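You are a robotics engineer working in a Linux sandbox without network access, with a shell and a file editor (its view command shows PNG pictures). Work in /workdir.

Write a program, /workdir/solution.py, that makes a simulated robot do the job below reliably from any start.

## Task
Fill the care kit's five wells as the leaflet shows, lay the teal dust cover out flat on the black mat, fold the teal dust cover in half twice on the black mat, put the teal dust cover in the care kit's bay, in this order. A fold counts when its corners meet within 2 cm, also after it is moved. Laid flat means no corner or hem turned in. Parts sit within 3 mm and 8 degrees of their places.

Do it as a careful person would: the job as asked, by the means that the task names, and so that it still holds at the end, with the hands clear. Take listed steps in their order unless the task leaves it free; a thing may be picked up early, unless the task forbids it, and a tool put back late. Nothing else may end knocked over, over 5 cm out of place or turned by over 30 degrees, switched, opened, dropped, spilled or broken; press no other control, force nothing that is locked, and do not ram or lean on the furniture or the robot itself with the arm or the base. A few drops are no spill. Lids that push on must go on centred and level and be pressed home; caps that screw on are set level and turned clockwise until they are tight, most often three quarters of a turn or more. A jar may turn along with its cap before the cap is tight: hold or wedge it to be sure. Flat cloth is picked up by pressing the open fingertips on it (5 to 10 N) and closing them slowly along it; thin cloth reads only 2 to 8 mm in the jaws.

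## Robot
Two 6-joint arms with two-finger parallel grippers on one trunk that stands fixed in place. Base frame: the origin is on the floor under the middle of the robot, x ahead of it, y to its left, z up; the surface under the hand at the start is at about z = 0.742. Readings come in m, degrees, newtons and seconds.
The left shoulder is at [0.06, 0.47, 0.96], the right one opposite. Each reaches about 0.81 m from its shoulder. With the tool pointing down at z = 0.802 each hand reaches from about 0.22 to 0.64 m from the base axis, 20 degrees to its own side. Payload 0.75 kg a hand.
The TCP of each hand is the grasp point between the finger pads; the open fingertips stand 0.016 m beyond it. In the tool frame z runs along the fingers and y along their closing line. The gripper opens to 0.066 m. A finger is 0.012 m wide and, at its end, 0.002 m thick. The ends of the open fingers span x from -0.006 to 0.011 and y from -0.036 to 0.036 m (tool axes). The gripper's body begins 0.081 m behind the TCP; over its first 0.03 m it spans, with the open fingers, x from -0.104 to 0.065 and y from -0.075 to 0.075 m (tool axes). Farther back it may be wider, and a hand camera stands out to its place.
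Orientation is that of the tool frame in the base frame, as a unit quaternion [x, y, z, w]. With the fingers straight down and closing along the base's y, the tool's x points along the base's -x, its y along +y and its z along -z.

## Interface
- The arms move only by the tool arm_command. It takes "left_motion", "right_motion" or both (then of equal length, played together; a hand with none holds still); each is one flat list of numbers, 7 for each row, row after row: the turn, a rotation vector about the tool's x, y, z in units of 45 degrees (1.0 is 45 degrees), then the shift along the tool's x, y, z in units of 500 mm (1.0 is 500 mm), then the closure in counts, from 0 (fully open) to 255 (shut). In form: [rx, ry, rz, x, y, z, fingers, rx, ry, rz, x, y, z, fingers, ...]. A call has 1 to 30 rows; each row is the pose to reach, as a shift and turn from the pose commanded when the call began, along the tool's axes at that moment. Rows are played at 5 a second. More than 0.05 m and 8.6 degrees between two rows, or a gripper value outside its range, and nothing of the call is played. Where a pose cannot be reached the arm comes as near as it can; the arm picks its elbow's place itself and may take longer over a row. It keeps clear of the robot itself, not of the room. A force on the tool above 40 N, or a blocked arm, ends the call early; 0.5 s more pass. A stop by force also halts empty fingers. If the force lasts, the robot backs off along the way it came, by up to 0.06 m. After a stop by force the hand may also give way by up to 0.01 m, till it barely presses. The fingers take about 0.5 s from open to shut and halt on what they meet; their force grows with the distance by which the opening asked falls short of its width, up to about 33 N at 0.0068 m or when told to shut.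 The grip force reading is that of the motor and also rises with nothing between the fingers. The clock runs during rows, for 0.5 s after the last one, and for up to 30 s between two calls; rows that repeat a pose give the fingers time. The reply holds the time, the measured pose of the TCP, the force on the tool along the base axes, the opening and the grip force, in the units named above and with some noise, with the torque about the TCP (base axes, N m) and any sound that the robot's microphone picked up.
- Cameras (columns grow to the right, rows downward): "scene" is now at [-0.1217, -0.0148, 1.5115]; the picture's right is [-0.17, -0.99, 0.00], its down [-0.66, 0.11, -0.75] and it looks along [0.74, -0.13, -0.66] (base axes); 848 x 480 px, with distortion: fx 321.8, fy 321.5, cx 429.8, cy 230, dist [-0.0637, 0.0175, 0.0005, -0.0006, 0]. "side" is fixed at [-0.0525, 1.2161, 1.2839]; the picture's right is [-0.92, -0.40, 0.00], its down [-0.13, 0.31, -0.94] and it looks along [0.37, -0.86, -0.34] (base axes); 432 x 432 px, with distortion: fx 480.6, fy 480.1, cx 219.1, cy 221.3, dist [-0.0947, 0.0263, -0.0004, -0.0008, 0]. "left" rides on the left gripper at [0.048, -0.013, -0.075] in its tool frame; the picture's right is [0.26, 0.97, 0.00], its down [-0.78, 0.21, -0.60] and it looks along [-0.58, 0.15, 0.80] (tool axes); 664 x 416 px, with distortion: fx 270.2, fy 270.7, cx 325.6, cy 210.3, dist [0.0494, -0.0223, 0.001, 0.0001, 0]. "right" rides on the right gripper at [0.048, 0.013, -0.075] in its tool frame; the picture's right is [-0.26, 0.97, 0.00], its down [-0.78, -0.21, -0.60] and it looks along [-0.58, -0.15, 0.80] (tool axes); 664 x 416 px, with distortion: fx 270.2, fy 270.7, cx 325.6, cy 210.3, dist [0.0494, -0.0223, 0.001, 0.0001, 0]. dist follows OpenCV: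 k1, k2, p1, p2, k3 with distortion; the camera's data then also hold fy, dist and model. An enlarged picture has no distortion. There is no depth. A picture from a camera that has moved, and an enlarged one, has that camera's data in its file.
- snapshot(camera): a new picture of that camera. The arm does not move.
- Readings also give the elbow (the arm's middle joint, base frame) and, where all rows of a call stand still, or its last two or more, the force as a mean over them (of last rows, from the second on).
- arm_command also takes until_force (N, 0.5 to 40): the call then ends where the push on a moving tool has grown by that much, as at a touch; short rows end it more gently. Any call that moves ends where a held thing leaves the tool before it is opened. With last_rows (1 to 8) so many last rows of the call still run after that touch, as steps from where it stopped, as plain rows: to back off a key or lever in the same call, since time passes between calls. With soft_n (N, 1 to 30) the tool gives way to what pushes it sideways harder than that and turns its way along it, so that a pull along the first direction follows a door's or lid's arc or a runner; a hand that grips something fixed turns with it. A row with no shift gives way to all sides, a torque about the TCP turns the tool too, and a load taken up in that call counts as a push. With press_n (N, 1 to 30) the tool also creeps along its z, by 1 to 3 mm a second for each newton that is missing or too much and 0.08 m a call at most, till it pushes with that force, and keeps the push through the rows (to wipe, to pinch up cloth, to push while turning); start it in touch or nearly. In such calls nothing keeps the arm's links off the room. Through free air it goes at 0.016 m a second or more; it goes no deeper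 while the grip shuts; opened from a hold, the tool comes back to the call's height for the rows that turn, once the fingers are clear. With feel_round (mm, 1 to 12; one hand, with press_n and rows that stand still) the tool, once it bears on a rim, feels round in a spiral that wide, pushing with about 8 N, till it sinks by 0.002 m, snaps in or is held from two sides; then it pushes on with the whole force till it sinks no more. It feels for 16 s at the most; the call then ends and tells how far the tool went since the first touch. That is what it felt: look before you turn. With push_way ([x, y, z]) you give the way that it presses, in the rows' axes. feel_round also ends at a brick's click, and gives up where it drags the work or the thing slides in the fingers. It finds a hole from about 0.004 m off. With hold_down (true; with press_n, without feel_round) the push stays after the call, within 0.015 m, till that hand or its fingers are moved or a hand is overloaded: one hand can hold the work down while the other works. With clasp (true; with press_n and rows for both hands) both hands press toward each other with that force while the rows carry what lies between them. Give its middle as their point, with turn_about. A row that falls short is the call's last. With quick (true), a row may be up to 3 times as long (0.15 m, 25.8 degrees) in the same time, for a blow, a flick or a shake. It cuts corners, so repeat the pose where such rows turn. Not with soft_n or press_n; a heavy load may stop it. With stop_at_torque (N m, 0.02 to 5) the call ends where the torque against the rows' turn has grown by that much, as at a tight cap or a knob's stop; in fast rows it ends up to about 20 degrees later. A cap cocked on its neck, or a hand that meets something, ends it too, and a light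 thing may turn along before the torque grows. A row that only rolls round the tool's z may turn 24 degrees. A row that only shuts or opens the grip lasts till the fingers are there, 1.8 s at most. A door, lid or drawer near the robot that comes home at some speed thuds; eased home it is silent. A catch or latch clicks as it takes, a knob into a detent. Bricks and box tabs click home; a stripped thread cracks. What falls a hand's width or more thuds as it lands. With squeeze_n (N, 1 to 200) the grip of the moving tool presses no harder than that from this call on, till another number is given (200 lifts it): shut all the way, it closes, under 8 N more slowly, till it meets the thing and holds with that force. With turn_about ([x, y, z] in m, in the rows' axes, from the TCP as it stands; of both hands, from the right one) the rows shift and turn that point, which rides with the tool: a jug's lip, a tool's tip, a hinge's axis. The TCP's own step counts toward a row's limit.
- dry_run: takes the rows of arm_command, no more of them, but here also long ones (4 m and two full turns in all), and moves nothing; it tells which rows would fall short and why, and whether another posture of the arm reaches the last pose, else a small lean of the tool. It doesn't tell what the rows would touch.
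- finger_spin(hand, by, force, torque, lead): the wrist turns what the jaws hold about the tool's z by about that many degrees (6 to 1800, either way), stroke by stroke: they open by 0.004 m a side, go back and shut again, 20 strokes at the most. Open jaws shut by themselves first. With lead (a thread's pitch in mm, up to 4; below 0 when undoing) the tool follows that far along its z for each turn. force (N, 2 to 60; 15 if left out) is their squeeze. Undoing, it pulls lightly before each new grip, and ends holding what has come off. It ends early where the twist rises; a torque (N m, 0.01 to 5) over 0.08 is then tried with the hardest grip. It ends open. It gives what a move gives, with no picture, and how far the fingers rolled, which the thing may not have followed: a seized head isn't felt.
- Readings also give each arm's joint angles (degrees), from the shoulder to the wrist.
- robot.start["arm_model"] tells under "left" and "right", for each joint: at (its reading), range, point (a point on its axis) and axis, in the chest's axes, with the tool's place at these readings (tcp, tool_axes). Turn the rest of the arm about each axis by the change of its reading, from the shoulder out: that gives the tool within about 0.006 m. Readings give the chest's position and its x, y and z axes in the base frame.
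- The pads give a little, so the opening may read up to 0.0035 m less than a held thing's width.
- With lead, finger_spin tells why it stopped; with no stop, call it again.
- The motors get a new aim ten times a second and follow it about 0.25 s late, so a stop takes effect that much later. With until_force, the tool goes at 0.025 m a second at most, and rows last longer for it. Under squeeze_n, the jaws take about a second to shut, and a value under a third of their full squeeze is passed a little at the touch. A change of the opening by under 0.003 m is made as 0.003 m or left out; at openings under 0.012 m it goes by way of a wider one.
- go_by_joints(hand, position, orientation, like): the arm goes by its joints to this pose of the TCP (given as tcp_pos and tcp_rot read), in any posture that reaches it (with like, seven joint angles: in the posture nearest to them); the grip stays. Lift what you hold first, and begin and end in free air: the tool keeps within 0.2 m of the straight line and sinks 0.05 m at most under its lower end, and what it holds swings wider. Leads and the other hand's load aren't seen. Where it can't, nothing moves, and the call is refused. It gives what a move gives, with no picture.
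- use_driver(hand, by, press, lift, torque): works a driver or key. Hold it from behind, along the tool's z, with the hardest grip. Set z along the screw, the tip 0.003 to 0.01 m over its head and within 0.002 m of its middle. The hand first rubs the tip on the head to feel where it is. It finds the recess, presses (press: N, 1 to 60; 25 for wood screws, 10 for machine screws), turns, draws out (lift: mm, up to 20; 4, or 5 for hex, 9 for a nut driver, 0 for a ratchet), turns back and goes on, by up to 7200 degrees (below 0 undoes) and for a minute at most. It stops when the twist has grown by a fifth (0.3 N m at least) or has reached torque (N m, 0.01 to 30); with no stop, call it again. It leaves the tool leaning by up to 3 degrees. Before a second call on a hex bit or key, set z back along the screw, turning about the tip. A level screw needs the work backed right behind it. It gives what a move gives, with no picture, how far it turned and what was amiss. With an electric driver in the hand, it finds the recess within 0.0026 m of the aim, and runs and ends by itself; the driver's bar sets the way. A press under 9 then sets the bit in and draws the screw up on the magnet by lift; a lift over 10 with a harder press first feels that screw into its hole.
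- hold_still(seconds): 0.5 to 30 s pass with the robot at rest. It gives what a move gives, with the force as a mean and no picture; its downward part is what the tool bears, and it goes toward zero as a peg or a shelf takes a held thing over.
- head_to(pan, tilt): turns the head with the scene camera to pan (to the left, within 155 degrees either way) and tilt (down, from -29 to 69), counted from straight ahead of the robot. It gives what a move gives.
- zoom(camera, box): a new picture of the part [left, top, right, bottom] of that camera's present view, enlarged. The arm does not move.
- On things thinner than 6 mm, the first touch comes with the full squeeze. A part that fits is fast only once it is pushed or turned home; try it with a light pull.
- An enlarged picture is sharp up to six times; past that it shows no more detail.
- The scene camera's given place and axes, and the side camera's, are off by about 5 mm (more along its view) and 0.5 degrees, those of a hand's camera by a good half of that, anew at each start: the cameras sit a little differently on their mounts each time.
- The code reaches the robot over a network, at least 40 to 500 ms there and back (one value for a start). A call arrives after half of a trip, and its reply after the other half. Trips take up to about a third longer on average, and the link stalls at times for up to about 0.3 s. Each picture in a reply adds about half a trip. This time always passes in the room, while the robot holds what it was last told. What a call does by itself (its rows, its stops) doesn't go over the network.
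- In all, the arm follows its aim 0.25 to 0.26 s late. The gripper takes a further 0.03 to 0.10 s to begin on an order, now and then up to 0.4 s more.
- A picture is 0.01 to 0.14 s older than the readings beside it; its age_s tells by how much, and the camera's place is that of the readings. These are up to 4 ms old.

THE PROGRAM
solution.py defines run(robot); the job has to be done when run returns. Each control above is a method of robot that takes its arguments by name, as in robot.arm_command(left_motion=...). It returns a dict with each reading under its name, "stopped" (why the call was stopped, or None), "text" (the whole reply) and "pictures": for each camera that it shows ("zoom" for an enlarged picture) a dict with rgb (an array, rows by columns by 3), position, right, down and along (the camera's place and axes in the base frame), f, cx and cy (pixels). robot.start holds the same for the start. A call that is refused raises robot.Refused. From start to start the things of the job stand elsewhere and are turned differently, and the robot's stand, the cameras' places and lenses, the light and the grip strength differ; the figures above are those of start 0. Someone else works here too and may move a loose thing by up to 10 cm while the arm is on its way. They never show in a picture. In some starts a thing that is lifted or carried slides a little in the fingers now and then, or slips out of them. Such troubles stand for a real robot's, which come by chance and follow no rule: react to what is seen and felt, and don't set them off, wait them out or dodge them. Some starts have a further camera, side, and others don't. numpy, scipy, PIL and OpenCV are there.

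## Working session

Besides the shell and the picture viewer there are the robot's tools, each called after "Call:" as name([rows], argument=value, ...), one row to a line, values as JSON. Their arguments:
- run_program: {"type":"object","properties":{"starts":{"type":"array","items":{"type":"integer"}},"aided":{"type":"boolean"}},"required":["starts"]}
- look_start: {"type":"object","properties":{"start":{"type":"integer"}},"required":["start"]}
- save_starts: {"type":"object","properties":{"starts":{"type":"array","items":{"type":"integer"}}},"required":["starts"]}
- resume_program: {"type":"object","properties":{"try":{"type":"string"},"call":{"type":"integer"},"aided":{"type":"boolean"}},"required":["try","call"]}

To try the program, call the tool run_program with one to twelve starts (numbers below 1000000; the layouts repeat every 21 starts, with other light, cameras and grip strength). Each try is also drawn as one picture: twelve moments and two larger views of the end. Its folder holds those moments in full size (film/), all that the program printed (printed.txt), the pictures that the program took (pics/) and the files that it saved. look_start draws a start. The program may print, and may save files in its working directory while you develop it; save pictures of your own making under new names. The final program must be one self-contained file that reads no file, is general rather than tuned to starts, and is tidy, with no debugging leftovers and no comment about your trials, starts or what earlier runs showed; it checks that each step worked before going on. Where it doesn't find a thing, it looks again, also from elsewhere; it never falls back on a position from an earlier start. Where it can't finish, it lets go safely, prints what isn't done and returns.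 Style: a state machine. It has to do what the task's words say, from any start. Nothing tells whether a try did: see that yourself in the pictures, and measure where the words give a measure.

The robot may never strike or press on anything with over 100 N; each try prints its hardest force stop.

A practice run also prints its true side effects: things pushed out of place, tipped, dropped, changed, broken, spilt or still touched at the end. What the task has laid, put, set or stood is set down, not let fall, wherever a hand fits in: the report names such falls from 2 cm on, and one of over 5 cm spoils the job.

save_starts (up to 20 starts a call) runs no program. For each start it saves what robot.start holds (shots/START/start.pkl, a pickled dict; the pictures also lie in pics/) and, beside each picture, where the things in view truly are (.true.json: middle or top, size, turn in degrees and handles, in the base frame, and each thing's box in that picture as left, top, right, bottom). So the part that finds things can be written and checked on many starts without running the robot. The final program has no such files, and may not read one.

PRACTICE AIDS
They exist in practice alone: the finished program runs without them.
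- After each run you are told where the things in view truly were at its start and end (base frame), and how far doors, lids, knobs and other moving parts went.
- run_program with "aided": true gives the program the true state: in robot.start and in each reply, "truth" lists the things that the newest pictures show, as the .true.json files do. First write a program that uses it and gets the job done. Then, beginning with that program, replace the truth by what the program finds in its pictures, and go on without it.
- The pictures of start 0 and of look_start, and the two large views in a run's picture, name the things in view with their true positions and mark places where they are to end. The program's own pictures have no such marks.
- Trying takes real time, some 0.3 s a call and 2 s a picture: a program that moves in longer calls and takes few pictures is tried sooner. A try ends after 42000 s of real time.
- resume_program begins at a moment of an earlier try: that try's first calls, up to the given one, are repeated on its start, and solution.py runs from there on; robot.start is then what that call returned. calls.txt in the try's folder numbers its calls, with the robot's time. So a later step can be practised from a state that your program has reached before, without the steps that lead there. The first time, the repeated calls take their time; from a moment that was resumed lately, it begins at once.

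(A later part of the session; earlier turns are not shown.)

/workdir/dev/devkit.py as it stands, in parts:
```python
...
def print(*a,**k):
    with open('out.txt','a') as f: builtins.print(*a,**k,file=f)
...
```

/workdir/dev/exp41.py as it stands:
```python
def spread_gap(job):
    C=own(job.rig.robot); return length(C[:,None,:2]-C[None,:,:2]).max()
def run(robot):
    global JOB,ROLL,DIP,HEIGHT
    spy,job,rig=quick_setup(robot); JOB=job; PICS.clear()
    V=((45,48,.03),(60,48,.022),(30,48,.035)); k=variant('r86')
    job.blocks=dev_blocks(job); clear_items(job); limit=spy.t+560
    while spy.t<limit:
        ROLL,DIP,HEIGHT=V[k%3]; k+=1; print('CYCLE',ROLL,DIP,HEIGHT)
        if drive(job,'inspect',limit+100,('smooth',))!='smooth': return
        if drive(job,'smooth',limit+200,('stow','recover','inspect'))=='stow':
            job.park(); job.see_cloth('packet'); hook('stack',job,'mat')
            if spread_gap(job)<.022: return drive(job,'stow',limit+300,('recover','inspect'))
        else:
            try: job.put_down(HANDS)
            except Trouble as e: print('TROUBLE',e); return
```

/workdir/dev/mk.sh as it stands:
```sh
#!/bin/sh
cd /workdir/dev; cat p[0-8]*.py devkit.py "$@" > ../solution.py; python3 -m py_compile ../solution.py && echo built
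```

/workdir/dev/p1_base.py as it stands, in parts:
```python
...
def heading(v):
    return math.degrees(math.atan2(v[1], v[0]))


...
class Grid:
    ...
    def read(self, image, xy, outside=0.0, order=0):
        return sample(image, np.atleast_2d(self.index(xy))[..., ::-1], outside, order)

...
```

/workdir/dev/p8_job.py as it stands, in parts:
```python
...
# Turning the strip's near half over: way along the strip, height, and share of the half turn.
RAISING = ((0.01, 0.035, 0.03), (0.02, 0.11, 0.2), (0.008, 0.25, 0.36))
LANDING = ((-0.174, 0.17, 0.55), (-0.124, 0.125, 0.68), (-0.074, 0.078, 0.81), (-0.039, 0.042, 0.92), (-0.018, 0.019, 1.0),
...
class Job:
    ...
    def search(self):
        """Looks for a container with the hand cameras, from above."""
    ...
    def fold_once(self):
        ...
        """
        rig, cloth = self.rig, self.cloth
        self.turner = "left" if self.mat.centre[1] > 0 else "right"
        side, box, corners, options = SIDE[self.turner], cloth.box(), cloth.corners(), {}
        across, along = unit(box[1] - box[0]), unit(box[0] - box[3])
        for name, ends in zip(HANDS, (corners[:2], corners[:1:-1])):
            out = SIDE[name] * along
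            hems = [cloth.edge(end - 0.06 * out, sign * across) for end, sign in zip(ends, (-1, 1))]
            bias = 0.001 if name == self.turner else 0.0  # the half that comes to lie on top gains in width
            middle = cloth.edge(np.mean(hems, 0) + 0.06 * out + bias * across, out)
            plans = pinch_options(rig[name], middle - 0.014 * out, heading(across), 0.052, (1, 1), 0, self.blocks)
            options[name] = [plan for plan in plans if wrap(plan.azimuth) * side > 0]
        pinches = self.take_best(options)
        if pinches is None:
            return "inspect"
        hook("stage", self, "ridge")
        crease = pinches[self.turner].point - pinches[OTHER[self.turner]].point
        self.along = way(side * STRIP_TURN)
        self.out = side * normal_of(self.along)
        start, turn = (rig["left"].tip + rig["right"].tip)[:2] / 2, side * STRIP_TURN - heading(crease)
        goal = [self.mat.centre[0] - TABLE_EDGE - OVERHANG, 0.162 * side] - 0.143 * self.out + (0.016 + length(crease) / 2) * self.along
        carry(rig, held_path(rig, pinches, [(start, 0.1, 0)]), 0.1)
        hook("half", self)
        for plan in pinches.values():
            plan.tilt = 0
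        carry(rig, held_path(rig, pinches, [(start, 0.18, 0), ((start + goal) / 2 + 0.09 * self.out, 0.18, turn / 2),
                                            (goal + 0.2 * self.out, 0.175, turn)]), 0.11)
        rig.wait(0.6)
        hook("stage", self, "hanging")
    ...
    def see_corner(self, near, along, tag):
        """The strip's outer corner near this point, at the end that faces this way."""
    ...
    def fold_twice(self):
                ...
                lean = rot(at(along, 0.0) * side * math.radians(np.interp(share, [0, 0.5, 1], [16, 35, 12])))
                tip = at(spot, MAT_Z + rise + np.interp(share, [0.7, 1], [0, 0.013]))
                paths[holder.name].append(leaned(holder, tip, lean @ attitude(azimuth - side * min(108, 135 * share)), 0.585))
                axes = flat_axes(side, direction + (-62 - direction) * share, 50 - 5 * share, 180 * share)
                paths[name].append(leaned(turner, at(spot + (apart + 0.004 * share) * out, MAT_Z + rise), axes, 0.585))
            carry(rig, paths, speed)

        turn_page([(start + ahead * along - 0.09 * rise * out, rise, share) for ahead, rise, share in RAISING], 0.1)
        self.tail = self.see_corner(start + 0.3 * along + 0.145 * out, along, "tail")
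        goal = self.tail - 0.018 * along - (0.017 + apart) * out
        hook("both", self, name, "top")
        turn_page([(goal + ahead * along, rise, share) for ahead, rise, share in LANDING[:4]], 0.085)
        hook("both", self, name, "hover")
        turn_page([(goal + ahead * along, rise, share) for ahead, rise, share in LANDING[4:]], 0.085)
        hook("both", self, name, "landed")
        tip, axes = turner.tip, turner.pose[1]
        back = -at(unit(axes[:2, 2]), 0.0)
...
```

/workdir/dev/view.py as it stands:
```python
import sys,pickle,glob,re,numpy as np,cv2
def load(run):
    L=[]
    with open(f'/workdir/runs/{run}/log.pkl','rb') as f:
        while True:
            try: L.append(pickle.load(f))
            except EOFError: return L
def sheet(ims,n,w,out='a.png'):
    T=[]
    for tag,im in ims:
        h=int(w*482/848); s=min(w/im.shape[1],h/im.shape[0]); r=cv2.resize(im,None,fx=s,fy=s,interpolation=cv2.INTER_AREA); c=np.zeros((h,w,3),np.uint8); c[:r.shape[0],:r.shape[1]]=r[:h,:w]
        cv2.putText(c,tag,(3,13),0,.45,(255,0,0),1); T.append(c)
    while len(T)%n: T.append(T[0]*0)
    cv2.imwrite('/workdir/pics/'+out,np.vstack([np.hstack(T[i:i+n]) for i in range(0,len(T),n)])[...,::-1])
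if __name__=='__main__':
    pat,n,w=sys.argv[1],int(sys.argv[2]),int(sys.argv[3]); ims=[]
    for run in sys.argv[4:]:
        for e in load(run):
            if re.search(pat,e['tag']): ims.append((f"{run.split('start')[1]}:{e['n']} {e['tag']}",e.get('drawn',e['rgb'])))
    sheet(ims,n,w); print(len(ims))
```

```bash
cd /workdir/dev; python3 - <<'E'
s=open('p8_job.py').read()
s=s.replace("OVERHANG, 0.162 * side]","OVERHANG, 0.152 * side]")
s=s.replace("(0.02, 0.11, 0.2), (0.008, 0.25, 0.36))","(0.015, 0.11, 0.2), (0.002, 0.245, 0.36))")
s=s.replace("""            bias = 0.001 if name == self.turner else 0.0  # the half that comes to lie on top gains in width
""","""            bias, inset = (0.001, 0.026) if name == self.turner else (0.0, 0.014)
""").replace("middle - 0.014 * out, heading(across), 0.052","middle - inset * out, heading(across), 0.052")
s=s.replace("self.see_corner(start + 0.3 * along + 0.145 * out","self.see_corner(start + 0.285 * along + 0.145 * out")
open('p8_job.py','w').write(s)
E
sed -i 's/V=((45,48,.03),(60,48,.022),(30,48,.035))/V=((45,50,.03),(60,50,.022),(30,50,.035))/' exp41.py
python3 mock39.py "(.12,-.08)" -100 2>&1 | cut -c1-220; ./mk.sh exp41.py
```

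```text
===== 0.12
   fold_once t33 gap 14 between 100 at 0/103 deck 0.023 right 88 left dq4 0.01 q5 0.39 q6 1.95 q4 0.04 lean 44 right dq4 0.05 q5 0.81 q6 1.11 q4 0.11 lean 38
   take_corner t45 gap 27 between 14 at 35/41 deck 0.006 left 23 left dq4 0.13 q5 0.58 q6 1.18 q4 1.69 lean 46 right dq4 0.12 q5 0.71 q6 0.89 q4 0.27 lean 16
   fold_twice t66 gap -8 between 37 at 0/69 deck 0.023 left 5 left dq4 0.14 q5 0.49 q6 2.55 q4 1.77 lean 45 right dq4 0.15 q5 0.37 q6 2.34 q4 0.69 lean 50
   stow t104 gap 45 between 100 at 10/149 deck 0.033 right 92 left dq4 0.03 q5 0.84 q6 2.29 q4 0.47 lean 25 right dq4 0.06 q5 0.62 q6 2.37 q4 0.43 lean 46
===== -0.08
   fold_once t33 gap 14 between 100 at 0/104 deck 0.023 left 89 left dq4 0.05 q5 0.81 q6 1.11 q4 0.12 lean 38 right dq4 0.01 q5 0.39 q6 2.05 q4 0.04 lean 44
   take_corner t46 gap 27 between 14 at 35/41 deck 0.006 right 23 left dq4 0.12 q5 0.71 q6 0.89 q4 0.27 lean 16 right dq4 0.13 q5 0.58 q6 1.18 q4 1.69 lean 46
   fold_twice t66 gap -8 between 37 at 0/70 deck 0.023 right 5 left dq4 0.15 q5 0.37 q6 2.34 q4 0.69 lean 50 right dq4 0.14 q5 0.49 q6 2.55 q4 1.77 lean 45
   stow t104 gap 70 between 100 at 10/144 deck 0.009 right 89 left dq4 0.04 q5 0.62 q6 2.17 q4 0.43 lean 46 right dq4 0.05 q5 0.51 q6 2.48 q4 0.47 lean 25
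built
```

Call:
run_program(starts=[0,1,2,3,4,6,7,9,10,12,13,16], aided=true)

```text
start 0: the program ran to its end; ended at 709 s after 270 calls; force stops 0; side effects: kit cover is still touched; picture: runs/086_start0/film.png
truly, at the start (base frame, m): small grease tub middle [0.309, 0.429, 0.764], turned 64.0 degrees; oil dropper bottle middle [0.455, 0.404, 0.789], turned -153.0 degrees; spare tap tube middle [0.472, 0.466, 0.784], turned -106.0 degrees; push grease gun middle [0.605, 0.455, 0.789], turned 47.0 degrees; fuse vial middle [0.557, 0.459, 0.768], turned -100.0 degrees; teal dust cover middle [0.506, 0.051, 0.767], its own corners [[0.529, 0.1, 0.743], [0.612, 0.043, 0.744], [0.464, 0.088, 0.779], [0.361, 0.024, 0.743]], 18% lying open; black mat top [0.48, 0.12, 0.742], turned -90.0 degrees; care kit's bay top [0.515, -0.275, 0.744], turned -90.0 degrees; care kit case middle [0.482, -0.275, 0.757], turned -90.0 degrees
truly, at the end (base frame, m): small grease tub middle [0.329, 0.593, 0.764], turned 72.0 degrees; oil dropper bottle middle [0.456, 0.579, 0.789], turned -142.0 degrees; spare tap tube middle [0.507, 0.614, 0.751], turned -16.0 degrees; push grease gun middle [0.587, 0.647, 0.754], turned 140.0 degrees; fuse vial middle [0.577, 0.509, 0.748], turned -12.0 degrees; teal dust cover middle [0.528, 0.123, 0.751], its own corners [[0.649, 0.35, 0.796], [0.37, 0.288, 0.769], [0.443, -0.109, 0.766], [0.505, -0.023, 0.743]], 71% lying open; black mat top [0.48, 0.12, 0.742], turned -90.0 degrees; care kit's bay top [0.515, -0.275, 0.744], turned -90.0 degrees; care kit leaflet middle [0.797, 0.247, 0.873], turned -87.0 degrees; care kit case middle [0.482, -0.275, 0.757], turned -90.0 degrees

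start 1: the program ran to its end; ended at 710 s after 275 calls; force stops 0; side effects: kit cover is still touched; picture: runs/086_start1/film.png
truly, at the start (base frame, m): small grease tub middle [0.551, 0.331, 0.765], turned -171.0 degrees; oil dropper bottle middle [0.507, 0.396, 0.789], turned 150.0 degrees; spare tap tube middle [0.313, 0.494, 0.784], turned -66.0 degrees; push grease gun middle [0.388, 0.386, 0.789], turned -175.0 degrees; fuse vial middle [0.573, 0.502, 0.768], turned -5.0 degrees; teal dust cover middle [0.497, 0.06, 0.762], its own corners [[0.512, 0.115, 0.743], [0.608, 0.097, 0.743], [0.414, 0.062, 0.754], [0.345, 0.026, 0.743]], 21% lying open; black mat top [0.48, 0.07, 0.742], turned -90.0 degrees; care kit's bay top [0.515, -0.325, 0.744], turned -90.0 degrees; care kit case middle [0.482, -0.325, 0.757], turned -90.0 degrees
truly, at the end (base frame, m): small grease tub middle [0.548, 0.546, 0.764], turned 178.0 degrees; oil dropper bottle middle [0.506, 0.535, 0.789], turned 164.0 degrees; spare tap tube middle [0.313, 0.494, 0.784], turned -66.0 degrees; push grease gun middle [0.371, 0.566, 0.754], turned -168.0 degrees; fuse vial middle [0.581, 0.52, 0.768], turned -70.0 degrees; teal dust cover middle [0.501, 0.121, 0.755], its own corners [[0.524, 0.37, 0.779], [0.415, 0.21, 0.78], [0.567, -0.138, 0.758], [0.369, 0.02, 0.778]], 55% lying open; black mat top [0.48, 0.07, 0.742], turned -90.0 degrees; care kit's bay top [0.515, -0.325, 0.744], turned -90.0 degrees; care kit leaflet middle [0.819, 0.191, 0.873], turned -93.0 degrees; care kit case middle [0.482, -0.325, 0.757], turned -90.0 degrees

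start 2: the program ran to its end; ended at 708 s after 270 calls; force stops 0; side effects: kit cover is still touched; picture: runs/086_start2/film.png
truly, at the start (base frame, m): small grease tub middle [0.314, 0.096, 0.764], turned -86.0 degrees; oil dropper bottle middle [0.376, 0.255, 0.789], turned -178.0 degrees; spare tap tube middle [0.378, 0.164, 0.784], turned -102.0 degrees; push grease gun middle [0.469, 0.33, 0.789], turned 18.0 degrees; fuse vial middle [0.549, 0.128, 0.768], turned 152.0 degrees; teal dust cover middle [0.489, -0.123, 0.767], its own corners [[0.524, -0.077, 0.743], [0.592, -0.155, 0.743], [0.504, -0.099, 0.806], [0.324, -0.089, 0.743]], 21% lying open; black mat top [0.48, -0.18, 0.742], turned -90.0 degrees; care kit's bay top [0.515, -0.575, 0.744], turned -90.0 degrees; care kit case middle [0.482, -0.575, 0.757], turned -90.0 degrees; care kit leaflet middle [0.801, -0.129, 0.873], turned -92.0 degrees
truly, at the end (base frame, m): small grease tub middle [0.329, 0.293, 0.764], turned -87.0 degrees; oil dropper bottle middle [0.368, 0.301, 0.789], turned -163.0 degrees; spare tap tube middle [0.402, 0.273, 0.751], turned 106.0 degrees; push grease gun middle [0.469, 0.33, 0.789], turned 18.0 degrees; fuse vial middle [0.564, 0.285, 0.748], turned 152.0 degrees; teal dust cover middle [0.507, -0.115, 0.751], its own corners [[0.551, -0.372, 0.748], [0.376, -0.206, 0.792], [0.537, 0.116, 0.775], [0.437, -0.013, 0.762]], 54% lying open; black mat top [0.48, -0.18, 0.742], turned -90.0 degrees; care kit's bay top [0.515, -0.575, 0.744], turned -90.0 degrees; care kit leaflet middle [0.801, -0.129, 0.873], turned -92.0 degrees; care kit case middle [0.482, -0.575, 0.757], turned -90.0 degrees

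start 3: the program ran to its end; ended at 707 s after 300 calls; force stops 0; side effects: kit cover is still touched; picture: runs/086_start3/film.png
truly, at the start (base frame, m): small grease tub middle [0.44, 0.466, 0.764], turned 74.0 degrees; oil dropper bottle middle [0.327, 0.223, 0.789], turned 61.0 degrees; spare tap tube middle [0.359, 0.294, 0.784], turned -77.0 degrees; push grease gun middle [0.532, 0.251, 0.789], turned 36.0 degrees; fuse vial middle [0.407, 0.275, 0.768], turned -98.0 degrees; teal dust cover middle [0.46, -0.152, 0.767], its own corners [[0.502, -0.112, 0.743], [0.579, -0.156, 0.743], [0.43, -0.1, 0.767], [0.304, -0.143, 0.743]], 20% lying open; black mat top [0.48, -0.08, 0.742], turned -90.0 degrees; care kit's bay top [0.515, -0.475, 0.744], turned -90.0 degrees
truly, at the end (base frame, m): small grease tub middle [0.44, 0.466, 0.764], turned 74.0 degrees; oil dropper bottle middle [0.331, 0.374, 0.789], turned 54.0 degrees; spare tap tube middle [0.359, 0.411, 0.751], turned 1.0 degrees; push grease gun middle [0.525, 0.416, 0.754], turned 10.0 degrees; fuse vial middle [0.414, 0.38, 0.748], turned 155.0 degrees; teal dust cover middle [0.522, -0.056, 0.756], its own corners [[0.385, -0.15, 0.789], [0.554, -0.258, 0.759], [0.36, 0.039, 0.744], [0.576, 0.181, 0.815]], 49% lying open; black mat top [0.48, -0.08, 0.742], turned -90.0 degrees; care kit's bay top [0.515, -0.475, 0.744], turned -90.0 degrees; care kit leaflet middle [0.795, 0.004, 0.873], turned -91.0 degrees; care kit case middle [0.482, -0.475, 0.757], turned -90.0 degrees

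start 4: the program ran to its end; ended at 710 s after 253 calls; force stops 0; side effects: kit taps on the floor; kit cover is still touched; picture: runs/086_start4/film.png
truly, at the start (base frame, m): small grease tub middle [0.618, 0.352, 0.764], turned -72.0 degrees; oil dropper bottle middle [0.356, 0.219, 0.789], turned 28.0 degrees; spare tap tube middle [0.398, 0.281, 0.784], turned -112.0 degrees; push grease gun middle [0.501, 0.252, 0.789], turned -107.0 degrees; fuse vial middle [0.628, 0.201, 0.768], turned 5.0 degrees; teal dust cover middle [0.516, -0.122, 0.766], its own corners [[0.553, -0.078, 0.743], [0.619, -0.152, 0.745], [0.474, -0.091, 0.777], [0.375, -0.097, 0.743]], 18% lying open; black mat top [0.48, -0.08, 0.742], turned -90.0 degrees; care kit's bay top [0.515, -0.475, 0.744], turned -90.0 degrees
truly, at the end (base frame, m): small grease tub middle [0.62, 0.398, 0.764], turned -79.0 degrees; oil dropper bottle middle [0.356, 0.434, 0.757], turned -2.0 degrees; spare tap tube middle [0.739, 0.539, 0.011], turned 90.0 degrees; push grease gun middle [0.4, 0.461, 0.754], turned 166.0 degrees; fuse vial middle [0.657, 0.24, 0.748], turned 171.0 degrees; teal dust cover middle [0.472, 0.089, 0.795], its own corners [[0.453, 0.038, 0.743], [0.414, -0.142, 0.743], [0.489, 0.171, 0.743], [0.512, 0.273, 0.95]], 42% lying open; black mat top [0.48, -0.08, 0.742], turned -90.0 degrees; care kit's bay top [0.515, -0.475, 0.744], turned -90.0 degrees; care kit case middle [0.482, -0.475, 0.757], turned -90.0 degrees

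start 6: the program ran to its end; ended at 318 s after 135 calls; force stops 1, the hardest at 53 N; side effects: kit cover is still touched; picture: runs/086_start6/film.png
truly, at the start (base frame, m): small grease tub middle [0.476, 0.448, 0.764], turned -158.0 degrees; oil dropper bottle middle [0.375, 0.445, 0.789], turned -63.0 degrees; spare tap tube middle [0.349, 0.532, 0.784], turned -112.0 degrees; push grease gun middle [0.523, 0.556, 0.789], turned 86.0 degrees; fuse vial middle [0.319, 0.467, 0.768], turned -177.0 degrees; teal dust cover middle [0.497, 0.111, 0.766], its own corners [[0.535, 0.154, 0.743], [0.608, 0.08, 0.745], [0.532, 0.127, 0.809], [0.351, 0.154, 0.743]], 18% lying open; black mat top [0.48, 0.12, 0.742], turned -90.0 degrees; care kit's bay top [0.515, -0.275, 0.744], turned -90.0 degrees; care kit case middle [0.482, -0.275, 0.757], turned -90.0 degrees
truly, at the end (base frame, m): small grease tub middle [0.481, 0.471, 0.764], turned -161.0 degrees; oil dropper bottle middle [0.429, 0.626, 0.757], turned 172.0 degrees; spare tap tube middle [0.307, 0.597, 0.751], turned -67.0 degrees; push grease gun middle [0.523, 0.556, 0.789], turned 86.0 degrees; fuse vial middle [0.282, 0.503, 0.748], turned 3.0 degrees; teal dust cover middle [0.435, 0.098, 0.75], its own corners [[0.468, 0.188, 0.801], [0.445, 0.186, 0.796], [0.524, 0.203, 0.743], [0.529, 0.192, 0.743]], 28% lying open; black mat top [0.48, 0.12, 0.742], turned -90.0 degrees; care kit's bay top [0.515, -0.275, 0.744], turned -90.0 degrees; care kit leaflet middle [0.824, 0.252, 0.873], turned -76.0 degrees; care kit case middle [0.482, -0.275, 0.757], turned -90.0 degrees

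start 7: the program ran to its end; ended at 225 s after 77 calls; force stops 0; side effects: kit cover is still touched; picture: runs/086_start7/film.png
truly, at the start (base frame, m): small grease tub middle [0.591, 0.244, 0.764], turned 158.0 degrees; oil dropper bottle middle [0.414, 0.217, 0.789], turned 64.0 degrees; spare tap tube middle [0.351, 0.285, 0.784], turned -68.0 degrees; push grease gun middle [0.313, 0.41, 0.789], turned -29.0 degrees; fuse vial middle [0.497, 0.24, 0.768], turned -158.0 degrees; teal dust cover middle [0.519, -0.112, 0.766], its own corners [[0.556, -0.065, 0.743], [0.642, -0.102, 0.743], [0.504, -0.048, 0.783], [0.359, -0.099, 0.743]], 20% lying open; black mat top [0.48, -0.08, 0.742], turned -90.0 degrees; care kit's bay top [0.515, -0.475, 0.744], turned -90.0 degrees
truly, at the end (base frame, m): small grease tub middle [0.591, 0.395, 0.764], turned 171.0 degrees; oil dropper bottle middle [0.409, 0.373, 0.789], turned 77.0 degrees; spare tap tube middle [0.346, 0.41, 0.751], turned 0.0 degrees; push grease gun middle [0.313, 0.41, 0.789], turned -29.0 degrees; fuse vial middle [0.506, 0.286, 0.748], turned 168.0 degrees; teal dust cover middle [0.451, -0.112, 0.745], its own corners [[0.222, -0.121, 0.736], [0.229, -0.156, 0.732], [0.662, -0.212, 0.745], [0.646, -0.223, 0.743]], 51% lying open; black mat top [0.48, -0.08, 0.742], turned -90.0 degrees; care kit's bay top [0.515, -0.475, 0.744], turned -90.0 degrees; care kit leaflet middle [0.842, -0.039, 0.873], turned -101.0 degrees

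start 9: the program ran to its end; ended at 721 s after 272 calls; force stops 0; side effects: kit cover is still touched; picture: runs/086_start9/film.png
truly, at the start (base frame, m): small grease tub middle [0.562, 0.521, 0.764], turned -133.0 degrees; oil dropper bottle middle [0.638, 0.433, 0.789], turned -114.0 degrees; spare tap tube middle [0.364, 0.471, 0.784], turned -114.0 degrees; push grease gun middle [0.297, 0.509, 0.789], turned -42.0 degrees; fuse vial middle [0.58, 0.452, 0.768], turned -174.0 degrees; teal dust cover middle [0.523, 0.168, 0.766], its own corners [[0.565, 0.214, 0.743], [0.634, 0.138, 0.743], [0.53, 0.21, 0.81], [0.359, 0.206, 0.743]], 21% lying open; black mat top [0.48, 0.12, 0.742], turned -90.0 degrees; care kit's bay top [0.515, -0.275, 0.744], turned -90.0 degrees; care kit case middle [0.482, -0.275, 0.757], turned -90.0 degrees
truly, at the end (base frame, m): small grease tub middle [0.56, 0.598, 0.764], turned -126.0 degrees; oil dropper bottle middle [0.642, 0.578, 0.789], turned -133.0 degrees; spare tap tube middle [0.376, 0.609, 0.751], turned 171.0 degrees; push grease gun middle [0.502, 0.502, 0.754], turned 150.0 degrees; fuse vial middle [0.573, 0.484, 0.748], turned -179.0 degrees; teal dust cover middle [0.501, 0.15, 0.755], its own corners [[0.335, 0.064, 0.779], [0.576, -0.068, 0.745], [0.352, 0.233, 0.747], [0.582, 0.403, 0.8]], 53% lying open; black mat top [0.48, 0.12, 0.742], turned -90.0 degrees; care kit's bay top [0.515, -0.275, 0.744], turned -90.0 degrees; care kit leaflet middle [0.832, 0.254, 0.873], turned -101.0 degrees; care kit case middle [0.482, -0.275, 0.757], turned -90.0 degrees

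start 10: the program ran to its end; ended at 614 s after 238 calls; force stops 0; side effects: none; picture: runs/086_start10/film.png
truly, at the start (base frame, m): small grease tub middle [0.395, 0.421, 0.764], turned -59.0 degrees; oil dropper bottle middle [0.548, 0.208, 0.789], turned -84.0 degrees; spare tap tube middle [0.321, 0.266, 0.784], turned -54.0 degrees; push grease gun middle [0.402, 0.249, 0.789], turned 126.0 degrees; fuse vial middle [0.3, 0.203, 0.768], turned -14.0 degrees; teal dust cover middle [0.534, -0.094, 0.767], its own corners [[0.539, -0.053, 0.748], [0.649, -0.088, 0.743], [0.49, -0.056, 0.779], [0.368, -0.116, 0.743]], 20% lying open; black mat top [0.48, -0.08, 0.742], turned -90.0 degrees; care kit's bay top [0.515, -0.475, 0.744], turned -90.0 degrees; care kit case middle [0.482, -0.475, 0.757], turned -90.0 degrees
truly, at the end (base frame, m): small grease tub middle [0.395, 0.425, 0.764], turned -57.0 degrees; oil dropper bottle middle [0.559, 0.435, 0.757], turned -8.0 degrees; spare tap tube middle [0.277, 0.433, 0.751], turned -27.0 degrees; push grease gun middle [0.444, 0.395, 0.754], turned 145.0 degrees; fuse vial middle [0.286, 0.299, 0.748], turned 107.0 degrees; teal dust cover middle [0.491, -0.465, 0.754], its own corners [[0.542, -0.352, 0.78], [0.586, -0.418, 0.768], [0.475, -0.362, 0.755], [0.499, -0.361, 0.778]], 24% lying open; black mat top [0.48, -0.08, 0.742], turned -90.0 degrees; care kit's bay top [0.515, -0.477, 0.744], turned -90.0 degrees; care kit case middle [0.482, -0.477, 0.757], turned -90.0 degrees

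start 12: the program ran to its end; ended at 327 s after 129 calls; force stops 0; side effects: none; picture: runs/086_start12/film.png
truly, at the start (base frame, m): small grease tub middle [0.497, 0.286, 0.764], turned -96.0 degrees; oil dropper bottle middle [0.426, 0.233, 0.789], turned -78.0 degrees; spare tap tube middle [0.369, 0.347, 0.784], turned -106.0 degrees; push grease gun middle [0.641, 0.233, 0.789], turned -95.0 degrees; fuse vial middle [0.444, 0.296, 0.768], turned 12.0 degrees; teal dust cover middle [0.49, -0.142, 0.766], its own corners [[0.509, -0.081, 0.743], [0.598, -0.139, 0.743], [0.477, -0.097, 0.805], [0.331, -0.162, 0.743]], 20% lying open; black mat top [0.48, -0.08, 0.742], turned -90.0 degrees; care kit's bay top [0.515, -0.475, 0.744], turned -90.0 degrees; care kit case middle [0.482, -0.475, 0.757], turned -90.0 degrees
truly, at the end (base frame, m): small grease tub middle [0.496, 0.392, 0.764], turned -89.0 degrees; oil dropper bottle middle [0.425, 0.372, 0.789], turned -81.0 degrees; spare tap tube middle [0.369, 0.347, 0.784], turned -106.0 degrees; push grease gun middle [0.672, 0.439, 0.754], turned 100.0 degrees; fuse vial middle [0.466, 0.365, 0.748], turned -174.0 degrees; teal dust cover middle [0.499, -0.464, 0.755], its own corners [[0.477, -0.386, 0.745], [0.48, -0.362, 0.758], [0.485, -0.362, 0.769], [0.461, -0.363, 0.756]], 17% lying open; black mat top [0.48, -0.08, 0.742], turned -90.0 degrees; care kit's bay top [0.516, -0.478, 0.744], turned -90.0 degrees; care kit case middle [0.483, -0.477, 0.757], turned -90.0 degrees

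start 13: the program ran to its end; ended at 538 s after 233 calls; force stops 0; side effects: none; picture: runs/086_start13/film.png
truly, at the start (base frame, m): small grease tub middle [0.448, 0.451, 0.764], turned -99.0 degrees; oil dropper bottle middle [0.595, 0.437, 0.789], turned -134.0 degrees; spare tap tube middle [0.376, 0.465, 0.784], turned -88.0 degrees; push grease gun middle [0.296, 0.527, 0.789], turned -120.0 degrees; fuse vial middle [0.546, 0.397, 0.768], turned -160.0 degrees; teal dust cover middle [0.494, 0.182, 0.765], its own corners [[0.528, 0.222, 0.743], [0.587, 0.145, 0.747], [0.503, 0.224, 0.805], [0.339, 0.209, 0.743]], 19% lying open; black mat top [0.48, 0.12, 0.742], turned -90.0 degrees; care kit's bay top [0.515, -0.275, 0.744], turned -90.0 degrees; care kit case middle [0.482, -0.275, 0.757], turned -90.0 degrees
truly, at the end (base frame, m): small grease tub middle [0.446, 0.592, 0.764], turned -94.0 degrees; oil dropper bottle middle [0.591, 0.578, 0.789], turned -133.0 degrees; spare tap tube middle [0.384, 0.603, 0.751], turned -23.0 degrees; push grease gun middle [0.339, 0.602, 0.754], turned -30.0 degrees; fuse vial middle [0.547, 0.467, 0.748], turned -175.0 degrees; teal dust cover middle [0.479, -0.265, 0.749], its own corners [[0.374, -0.205, 0.745], [0.41, -0.165, 0.768], [0.411, -0.161, 0.767], [0.405, -0.161, 0.759]], 27% lying open; black mat top [0.48, 0.12, 0.742], turned -90.0 degrees; care kit's bay top [0.515, -0.277, 0.744], turned -90.0 degrees

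start 16: the program ran to its end; ended at 753 s after 303 calls; force stops 2, the hardest at 62 N; side effects: kit gun on the floor; picture: runs/086_start16/film.png
truly, at the start (base frame, m): small grease tub middle [0.4, 0.208, 0.764], turned 76.0 degrees; oil dropper bottle middle [0.547, 0.224, 0.789], turned -18.0 degrees; spare tap tube middle [0.307, 0.225, 0.784], turned -81.0 degrees; push grease gun middle [0.285, 0.3, 0.789], turned 111.0 degrees; fuse vial middle [0.569, 0.323, 0.768], turned -88.0 degrees; teal dust cover middle [0.501, -0.098, 0.766], its own corners [[0.502, -0.043, 0.743], [0.598, -0.072, 0.749], [0.442, -0.102, 0.78], [0.358, -0.174, 0.743]], 20% lying open; black mat top [0.48, -0.08, 0.742], turned -90.0 degrees; care kit's bay top [0.515, -0.475, 0.744], turned -90.0 degrees
truly, at the end (base frame, m): small grease tub middle [0.394, 0.393, 0.764], turned 81.0 degrees; oil dropper bottle middle [0.552, 0.437, 0.757], turned -7.0 degrees; spare tap tube middle [0.294, 0.304, 0.751], turned -62.0 degrees; push grease gun middle [0.138, 0.362, 0.014], turned -1.0 degrees; fuse vial middle [0.587, 0.376, 0.748], turned 9.0 degrees; teal dust cover middle [0.451, -0.12, 0.744], its own corners [[0.226, -0.144, 0.737], [0.235, -0.141, 0.722], [0.652, -0.225, 0.743], [0.651, -0.224, 0.744]], 50% lying open; black mat top [0.48, -0.08, 0.742], turned -90.0 degrees; care kit's bay top [0.515, -0.475, 0.744], turned -90.0 degrees; care kit case middle [0.482, -0.475, 0.757], turned -90.0 degrees
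```

```bash
cd /workdir/dev; cat > lays2.py <<'E'
import sys,re,ast,glob,numpy as np,collections
S=collections.defaultdict(list)
for d in sorted(glob.glob('/workdir/runs/%s_start*'%sys.argv[1]),key=lambda s:int(s.split('start')[1])):
    row=[]; v=None
    for l in open(d+'/out.txt'):
        if l.startswith('CYCLE'): row.append('|'+l.split()[1])
        elif l.startswith('LAID'): v=re.search(r'\((.*?)\)',l).group(1)
        elif l.startswith('SEE insp') and 'open' in l:
            C=np.array(ast.literal_eval(re.search(r'(\[\[.*?\]\])',l).group(1))); o=float(l.split()[4]); z=np.round((C[:,2]-.742)*1e3).astype(int); f=np.argsort(-C[:,0])
            row.append('%.2f'%o+(str(z[f].tolist()).replace(' ','') if o>.85 else ''))
            if v and o>.85: S[v].append(z[f[:2]].tolist())
            v=None
        elif 'STATE smooth' in l: row.append('FLAT')
        elif 'STATE pick_up' in l: row.append('P')
        elif l.startswith(('SLIP','TROUBLE')): row.append(l[:1]+'!')
        elif 'a pinch missed' in l: row.append('m')
    print(d.split('start')[1],' '.join(row))
for k,v in S.items(): print(k,np.sort(np.ravel(v)).tolist())
E
python3 lays2.py 086
```

```text
0 |60 0.18 P 0.49 0.74 P 0.56 0.95[25,25,24,2] P 0.52 0.58 0.54 0.52 0.57 P 0.51 P 0.49 0.72
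1 |45 0.21 P 0.56 m 0.55 0.39 0.47 0.39 0.42 P 0.58 P 0.57 0.51 0.51 m 0.49 0.48 P m 0.48 P 0.58
2 |30 0.21 P 0.57 0.99[2,12,16,1] FLAT |45 0.25 P 0.19 P 0.16 P 0.21 P 0.20 P 0.30 P 0.16 P 0.57 0.84 P 0.59
3 |30 0.20 P 0.58 0.80 0.85 0.92[1,17,1,1] 0.99[9,14,16,12] FLAT |45 0.27 P 0.22 P 0.49 0.83 0.89[7,38,8,4] 0.99[31,12,1,24] 0.95[10,1,24,1] 0.87[8,28,9,4] P 0.51
4 |60 0.18 P 0.55 0.99[1,11,3,1] FLAT |30 0.25 P 0.26 P S! 0.51 m 0.50 m 0.49 m 0.50 m 0.50 0.90[1,41,1,5] P
6 |45 0.18 P 0.57 0.98[7,23,1,1] FLAT m |60 0.93[5,24,1,1] 0.98[21,17,1,1] FLAT T! T!
7 |30 0.20 P 0.56 0.97[12,6,1,1] FLAT T! T!
9 |60 0.21 P 0.32 0.67 0.96[10,19,18,6] S! 0.58 0.89[28,22,1,1] 0.98[21,16,6,4] P 0.59 0.88[22,4,4,1] 0.89[19,19,1,1] 0.88[6,8,15,1] m 0.87[6,9,10,3] 0.88[42,16,1,1] P 0.55
10 |60 0.20 P 0.68 m 0.70 0.70 0.71 m 0.71 m 0.65 P 0.45 P 0.58 0.96[12,22,11,4] FLAT
12 |30 0.20 P 0.56 m 0.55 0.97[30,3,1,3] FLAT
13 |45 0.19 P 0.57 0.98[20,1,2,1] FLAT |60 0.27 P 0.19 P m 0.21 P 0.57 0.98[1,14,5,1] FLAT
16 |45 0.20 P 0.57 0.99[9,14,1,1] FLAT T! |60 0.51 m 0.51 m 0.50 P 0.33 0.26 0.26 P 0.37 0.47 P 0.54 0.75 0.98[9,13,1,2] FLAT T!
60, 50, 0.022 [1, 1, 4, 6, 8, 9, 10, 11, 12, 13, 14, 16, 16, 17, 19, 19, 19, 21, 21, 22, 22, 22, 25, 25, 28, 42]
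30, 50, 0.035 [1, 1, 2, 3, 6, 9, 12, 12, 14, 17, 30, 41]
45, 50, 0.03 [1, 1, 7, 7, 8, 9, 10, 12, 14, 20, 23, 28, 31, 38]
```

```bash
cd /workdir/runs; for d in $(ls -d 086_start* | sort -V); do echo "== $d"; grep -E '^F (strip|shut|landed|mat|bay)|^SLIP|^TROUBLE|stopped\]|Error' $d/out.txt | cut -c1-125 | sed 's/, /,/g'; done
```

```text
== 086_start0
   [stopped] 46 stopped in row 15 (right hand): the held thing left the tool; the commanded pose is now the measured one
   [stopped] 230 stopped in row 14 (right hand): the held thing left the tool; the commanded pose is now the measured one
== 086_start1
   [stopped] 25 stopped in row 7 (right hand): the held thing left the tool; the commanded pose is now the measured one
   [stopped] 69 stopped in row 14 (right hand): the held thing left the tool; the commanded pose is now the measured one
   [stopped] 103 stopped in row 11 (left hand): the held thing left the tool; the commanded pose is now the measured one
== 086_start2
   [stopped] 63 stopped in row 15 (left hand): the held thing left the tool; the commanded pose is now the measured one
F strip    [[-223,6,-16],[-213,7,12],[224,-13,1],[211,1,4]] w [2.5,2.2]
F shut     [[-4,1,3],[18,17,37],[426,5,1],[413,18,2]] w [2.5,2.0]
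F landed   [[8,0,7],[-68,-52,3],[19,1,2],[8,13,3]] w [2.5,2.2]
F mat      [[22,12,22],[-62,-43,3],[26,9,2],[15,23,2]] w [40.0,16.0]
   [stopped] 110 stopped in row 10 (right hand): the held thing left the tool; the commanded pose is now the measured one
== 086_start3
   [stopped] 112 stopped in row 5 (left hand): the held thing left the tool; the commanded pose is now the measured one
F strip    [[-217,7,7],[-211,3,-19],[217,-11,5],[211,0,12]] w [2.3,2.1]
F shut     [[14,10,27],[20,-4,-1],[415,10,6],[407,22,12]] w [2.3,3.7]
F landed   [[-27,13,11],[-113,-65,25],[18,7,6],[14,15,8]] w [2.3,1.8]
F mat      [[21,22,8],[-91,-56,26],[38,13,6],[32,21,12]] w [40.0,15.4]
== 086_start4
F strip    [[-218,6,-6],[-218,-1,-5],[217,-9,1],[219,4,2]] w [2.4,2.4]
F shut     [[-6,24,24],[-5,19,18],[413,14,1],[416,26,2]] w [2.4,3.8]
F landed   [[6,18,30],[11,11,25],[15,18,1],[13,28,2]] w [2.4,3.2]
F mat      [[5,-3,7],[7,-7,6],[-5,0,1],[-7,10,2]] w [39.4,16.2]
   [stopped] 147 stopped in row 3 (left hand): the held thing left the tool; the commanded pose is now the measured one
SLIP the load slipped out of the fingers
   [stopped] 195 stopped in row 15 (left hand): the held thing left the tool; the commanded pose is now the measured one
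== 086_start6
   [stopped] 10 stopped in row 10 (left hand): the force on the tool passed its limit at 53 N (the readings are from after th
   [stopped] 28 stopped in row 12 (right hand): the held thing left the tool; the commanded pose is now the measured one
   [stopped] 70 stopped in row 3 (right hand): the held thing left the tool; the commanded pose is now the measured one
F strip    [[-217,1,-8],[-216,8,-7],[217,3,1],[215,-11,1]] w [2.2,2.3]
F shut     [[10,13,24],[10,20,34],[414,24,1],[412,11,1]] w [3.4,2.3]
TROUBLE the right hand cannot reach [0.529 0.055 0.774]
TROUBLE the right hand cannot reach [0.49  0.052 0.766]
== 086_start7
   [stopped] 66 stopped in row 8 (right hand): the held thing left the tool; the commanded pose is now the measured one
   [stopped] 67 stopped in row 4 (left hand): the held thing left the tool; the commanded pose is now the measured one
F strip    [[-224,-10,-6],[-210,23,-9],[224,-13,3],[211,0,1]] w [2.5,2.2]
TROUBLE the right hand cannot reach [ 0.648 -0.083  0.784]
TROUBLE the right hand cannot reach [ 0.647 -0.085  0.772]
== 086_start9
SLIP the load slipped out of the fingers
   [stopped] 127 stopped in row 5 (left hand): the held thing left the tool; the commanded pose is now the measured one
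   [stopped] 128 stopped in row 5 (left hand): the held thing left the tool; the commanded pose is now the measured one
== 086_start10
   [stopped] 136 stopped in row 8 (left hand): the held thing left the tool; the commanded pose is now the measured one
F strip    [[-219,5,0],[-216,11,7],[216,-1,9],[219,-15,4]] w [2.0,2.0]
F shut     [[12,9,22],[-2,23,36],[412,20,9],[415,6,5]] w [2.0,2.7]
F landed   [[-4,11,26],[-11,24,34],[9,23,10],[14,12,3]] w [2.0,2.4]
F mat      [[-2,-1,15],[-3,5,7],[1,4,6],[4,-8,2]] w [40.1,16.3]
F mat      [[-2,-1,15],[-3,5,7],[1,4,6],[4,-8,2]] w [40.1,16.3]
F bay      [[-44,61,26],[21,16,38],[12,-27,36],[11,-51,13]] w [40.1,25.2]
== 086_start12
F strip    [[-218,4,-11],[-210,9,-3],[227,-8,5],[201,-5,1]] w [2.4,2.3]
F shut     [[5,18,24],[7,20,28],[421,9,5],[396,12,1]] w [2.4,1.6]
F landed   [[-3,18,29],[0,14,9],[17,1,4],[8,15,1]] w [2.4,1.6]
F mat      [[5,4,15],[-8,4,9],[7,-12,5],[-4,4,1]] w [39.6,16.3]
F mat      [[5,4,15],[-8,4,9],[7,-12,5],[-4,4,1]] w [39.6,16.3]
F bay      [[-18,1,3],[6,4,16],[6,9,27],[5,-15,14]] w [39.6,24.9]
== 086_start13
   [stopped] 64 stopped in row 14 (right hand): the held thing left the tool; the commanded pose is now the measured one
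F strip    [[-222,-7,-11],[-213,15,-6],[223,-13,1],[212,5,1]] w [2.1,2.6]
F shut     [[-13,10,9],[9,15,30],[426,0,1],[414,17,1]] w [2.6,2.3]
F landed   [[6,5,16],[-5,21,33],[19,1,1],[6,17,1]] w [2.1,2.1]
F mat      [[10,-11,4],[-5,17,1],[4,-11,1],[-9,5,1]] w [16.4,39.8]
F strip    [[-218,6,-5],[-209,13,2],[227,-9,1],[200,-9,1]] w [2.1,2.3]
F shut     [[4,13,23],[13,13,31],[422,9,1],[398,7,1]] w [2.3,2.3]
F landed   [[-1,13,27],[-25,11,29],[22,9,10],[19,17,1]] w [2.1,2.3]
F mat      [[-1,0,14],[-8,0,13],[6,-5,7],[3,4,1]] w [15.6,39.8]
F mat      [[-1,0,14],[-8,0,13],[6,-5,7],[3,4,1]] w [15.6,39.8]
F bay      [[-32,26,3],[8,-10,26],[12,-11,25],[12,-5,17]] w [15.6,25.0]
== 086_start16
   [stopped] 65 stopped in row 2 (right hand): the held thing left the tool; the commanded pose is now the measured one
F strip    [[-218,-1,-12],[-217,2,-11],[218,2,10],[216,-3,8]] w [2.4,2.2]
   [stopped] 85 stopped in row 7 (right hand): the force on the tool passed its limit at 62 N (the readings are from after th
TROUBLE the hand was stopped at the table's edge: stopped in row 7 (right hand): the force on the tool passed its limit at 62
   [stopped] 280 stopped in row 5 (right hand): the held thing left the tool; the commanded pose is now the measured one
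F strip    [[-217,7,-8],[-211,2,-18],[214,-4,1],[214,-5,2]] w [2.4,2.2]
   [stopped] 300 stopped in row 11 (right hand): the force on the tool passed its limit at 40 N (the readings are from after 
TROUBLE the hand was stopped at the table's edge: stopped in row 11 (right hand): the force on the tool passed its limit at 4
```

```bash
cd /workdir/dev; python3 view.py '^(near|tail$|hoverH|packet|stackmat|bay|close)' 7 274 086_start10 086_start12 086_start13 086_start4 >/dev/null; python3 - <<'E'
from view import *
ims=[]
for r in ('10','12','13','4','3','2'):
    L=load('086_start'+r); idx=[i for i,e in enumerate(L) if e['tag']=='near']
    for i in idx:
        seg=L[i:i+16]; flat=[e for e in L[:i] if e['tag']=='inspect'][-1]; row=[flat]
        for t in ('eye','shut','hover','landed','packet','bay'):
            e=next((e for e in seg if e['tag']==t),None); row.append(e)
        ims+=[(f"{r}:{e['n']} {e['tag']}",e['rgb']) if e else ('',np.zeros((10,10,3),np.uint8)) for e in row]
sheet(ims,7,280)
E
```

```text
(no output)
```

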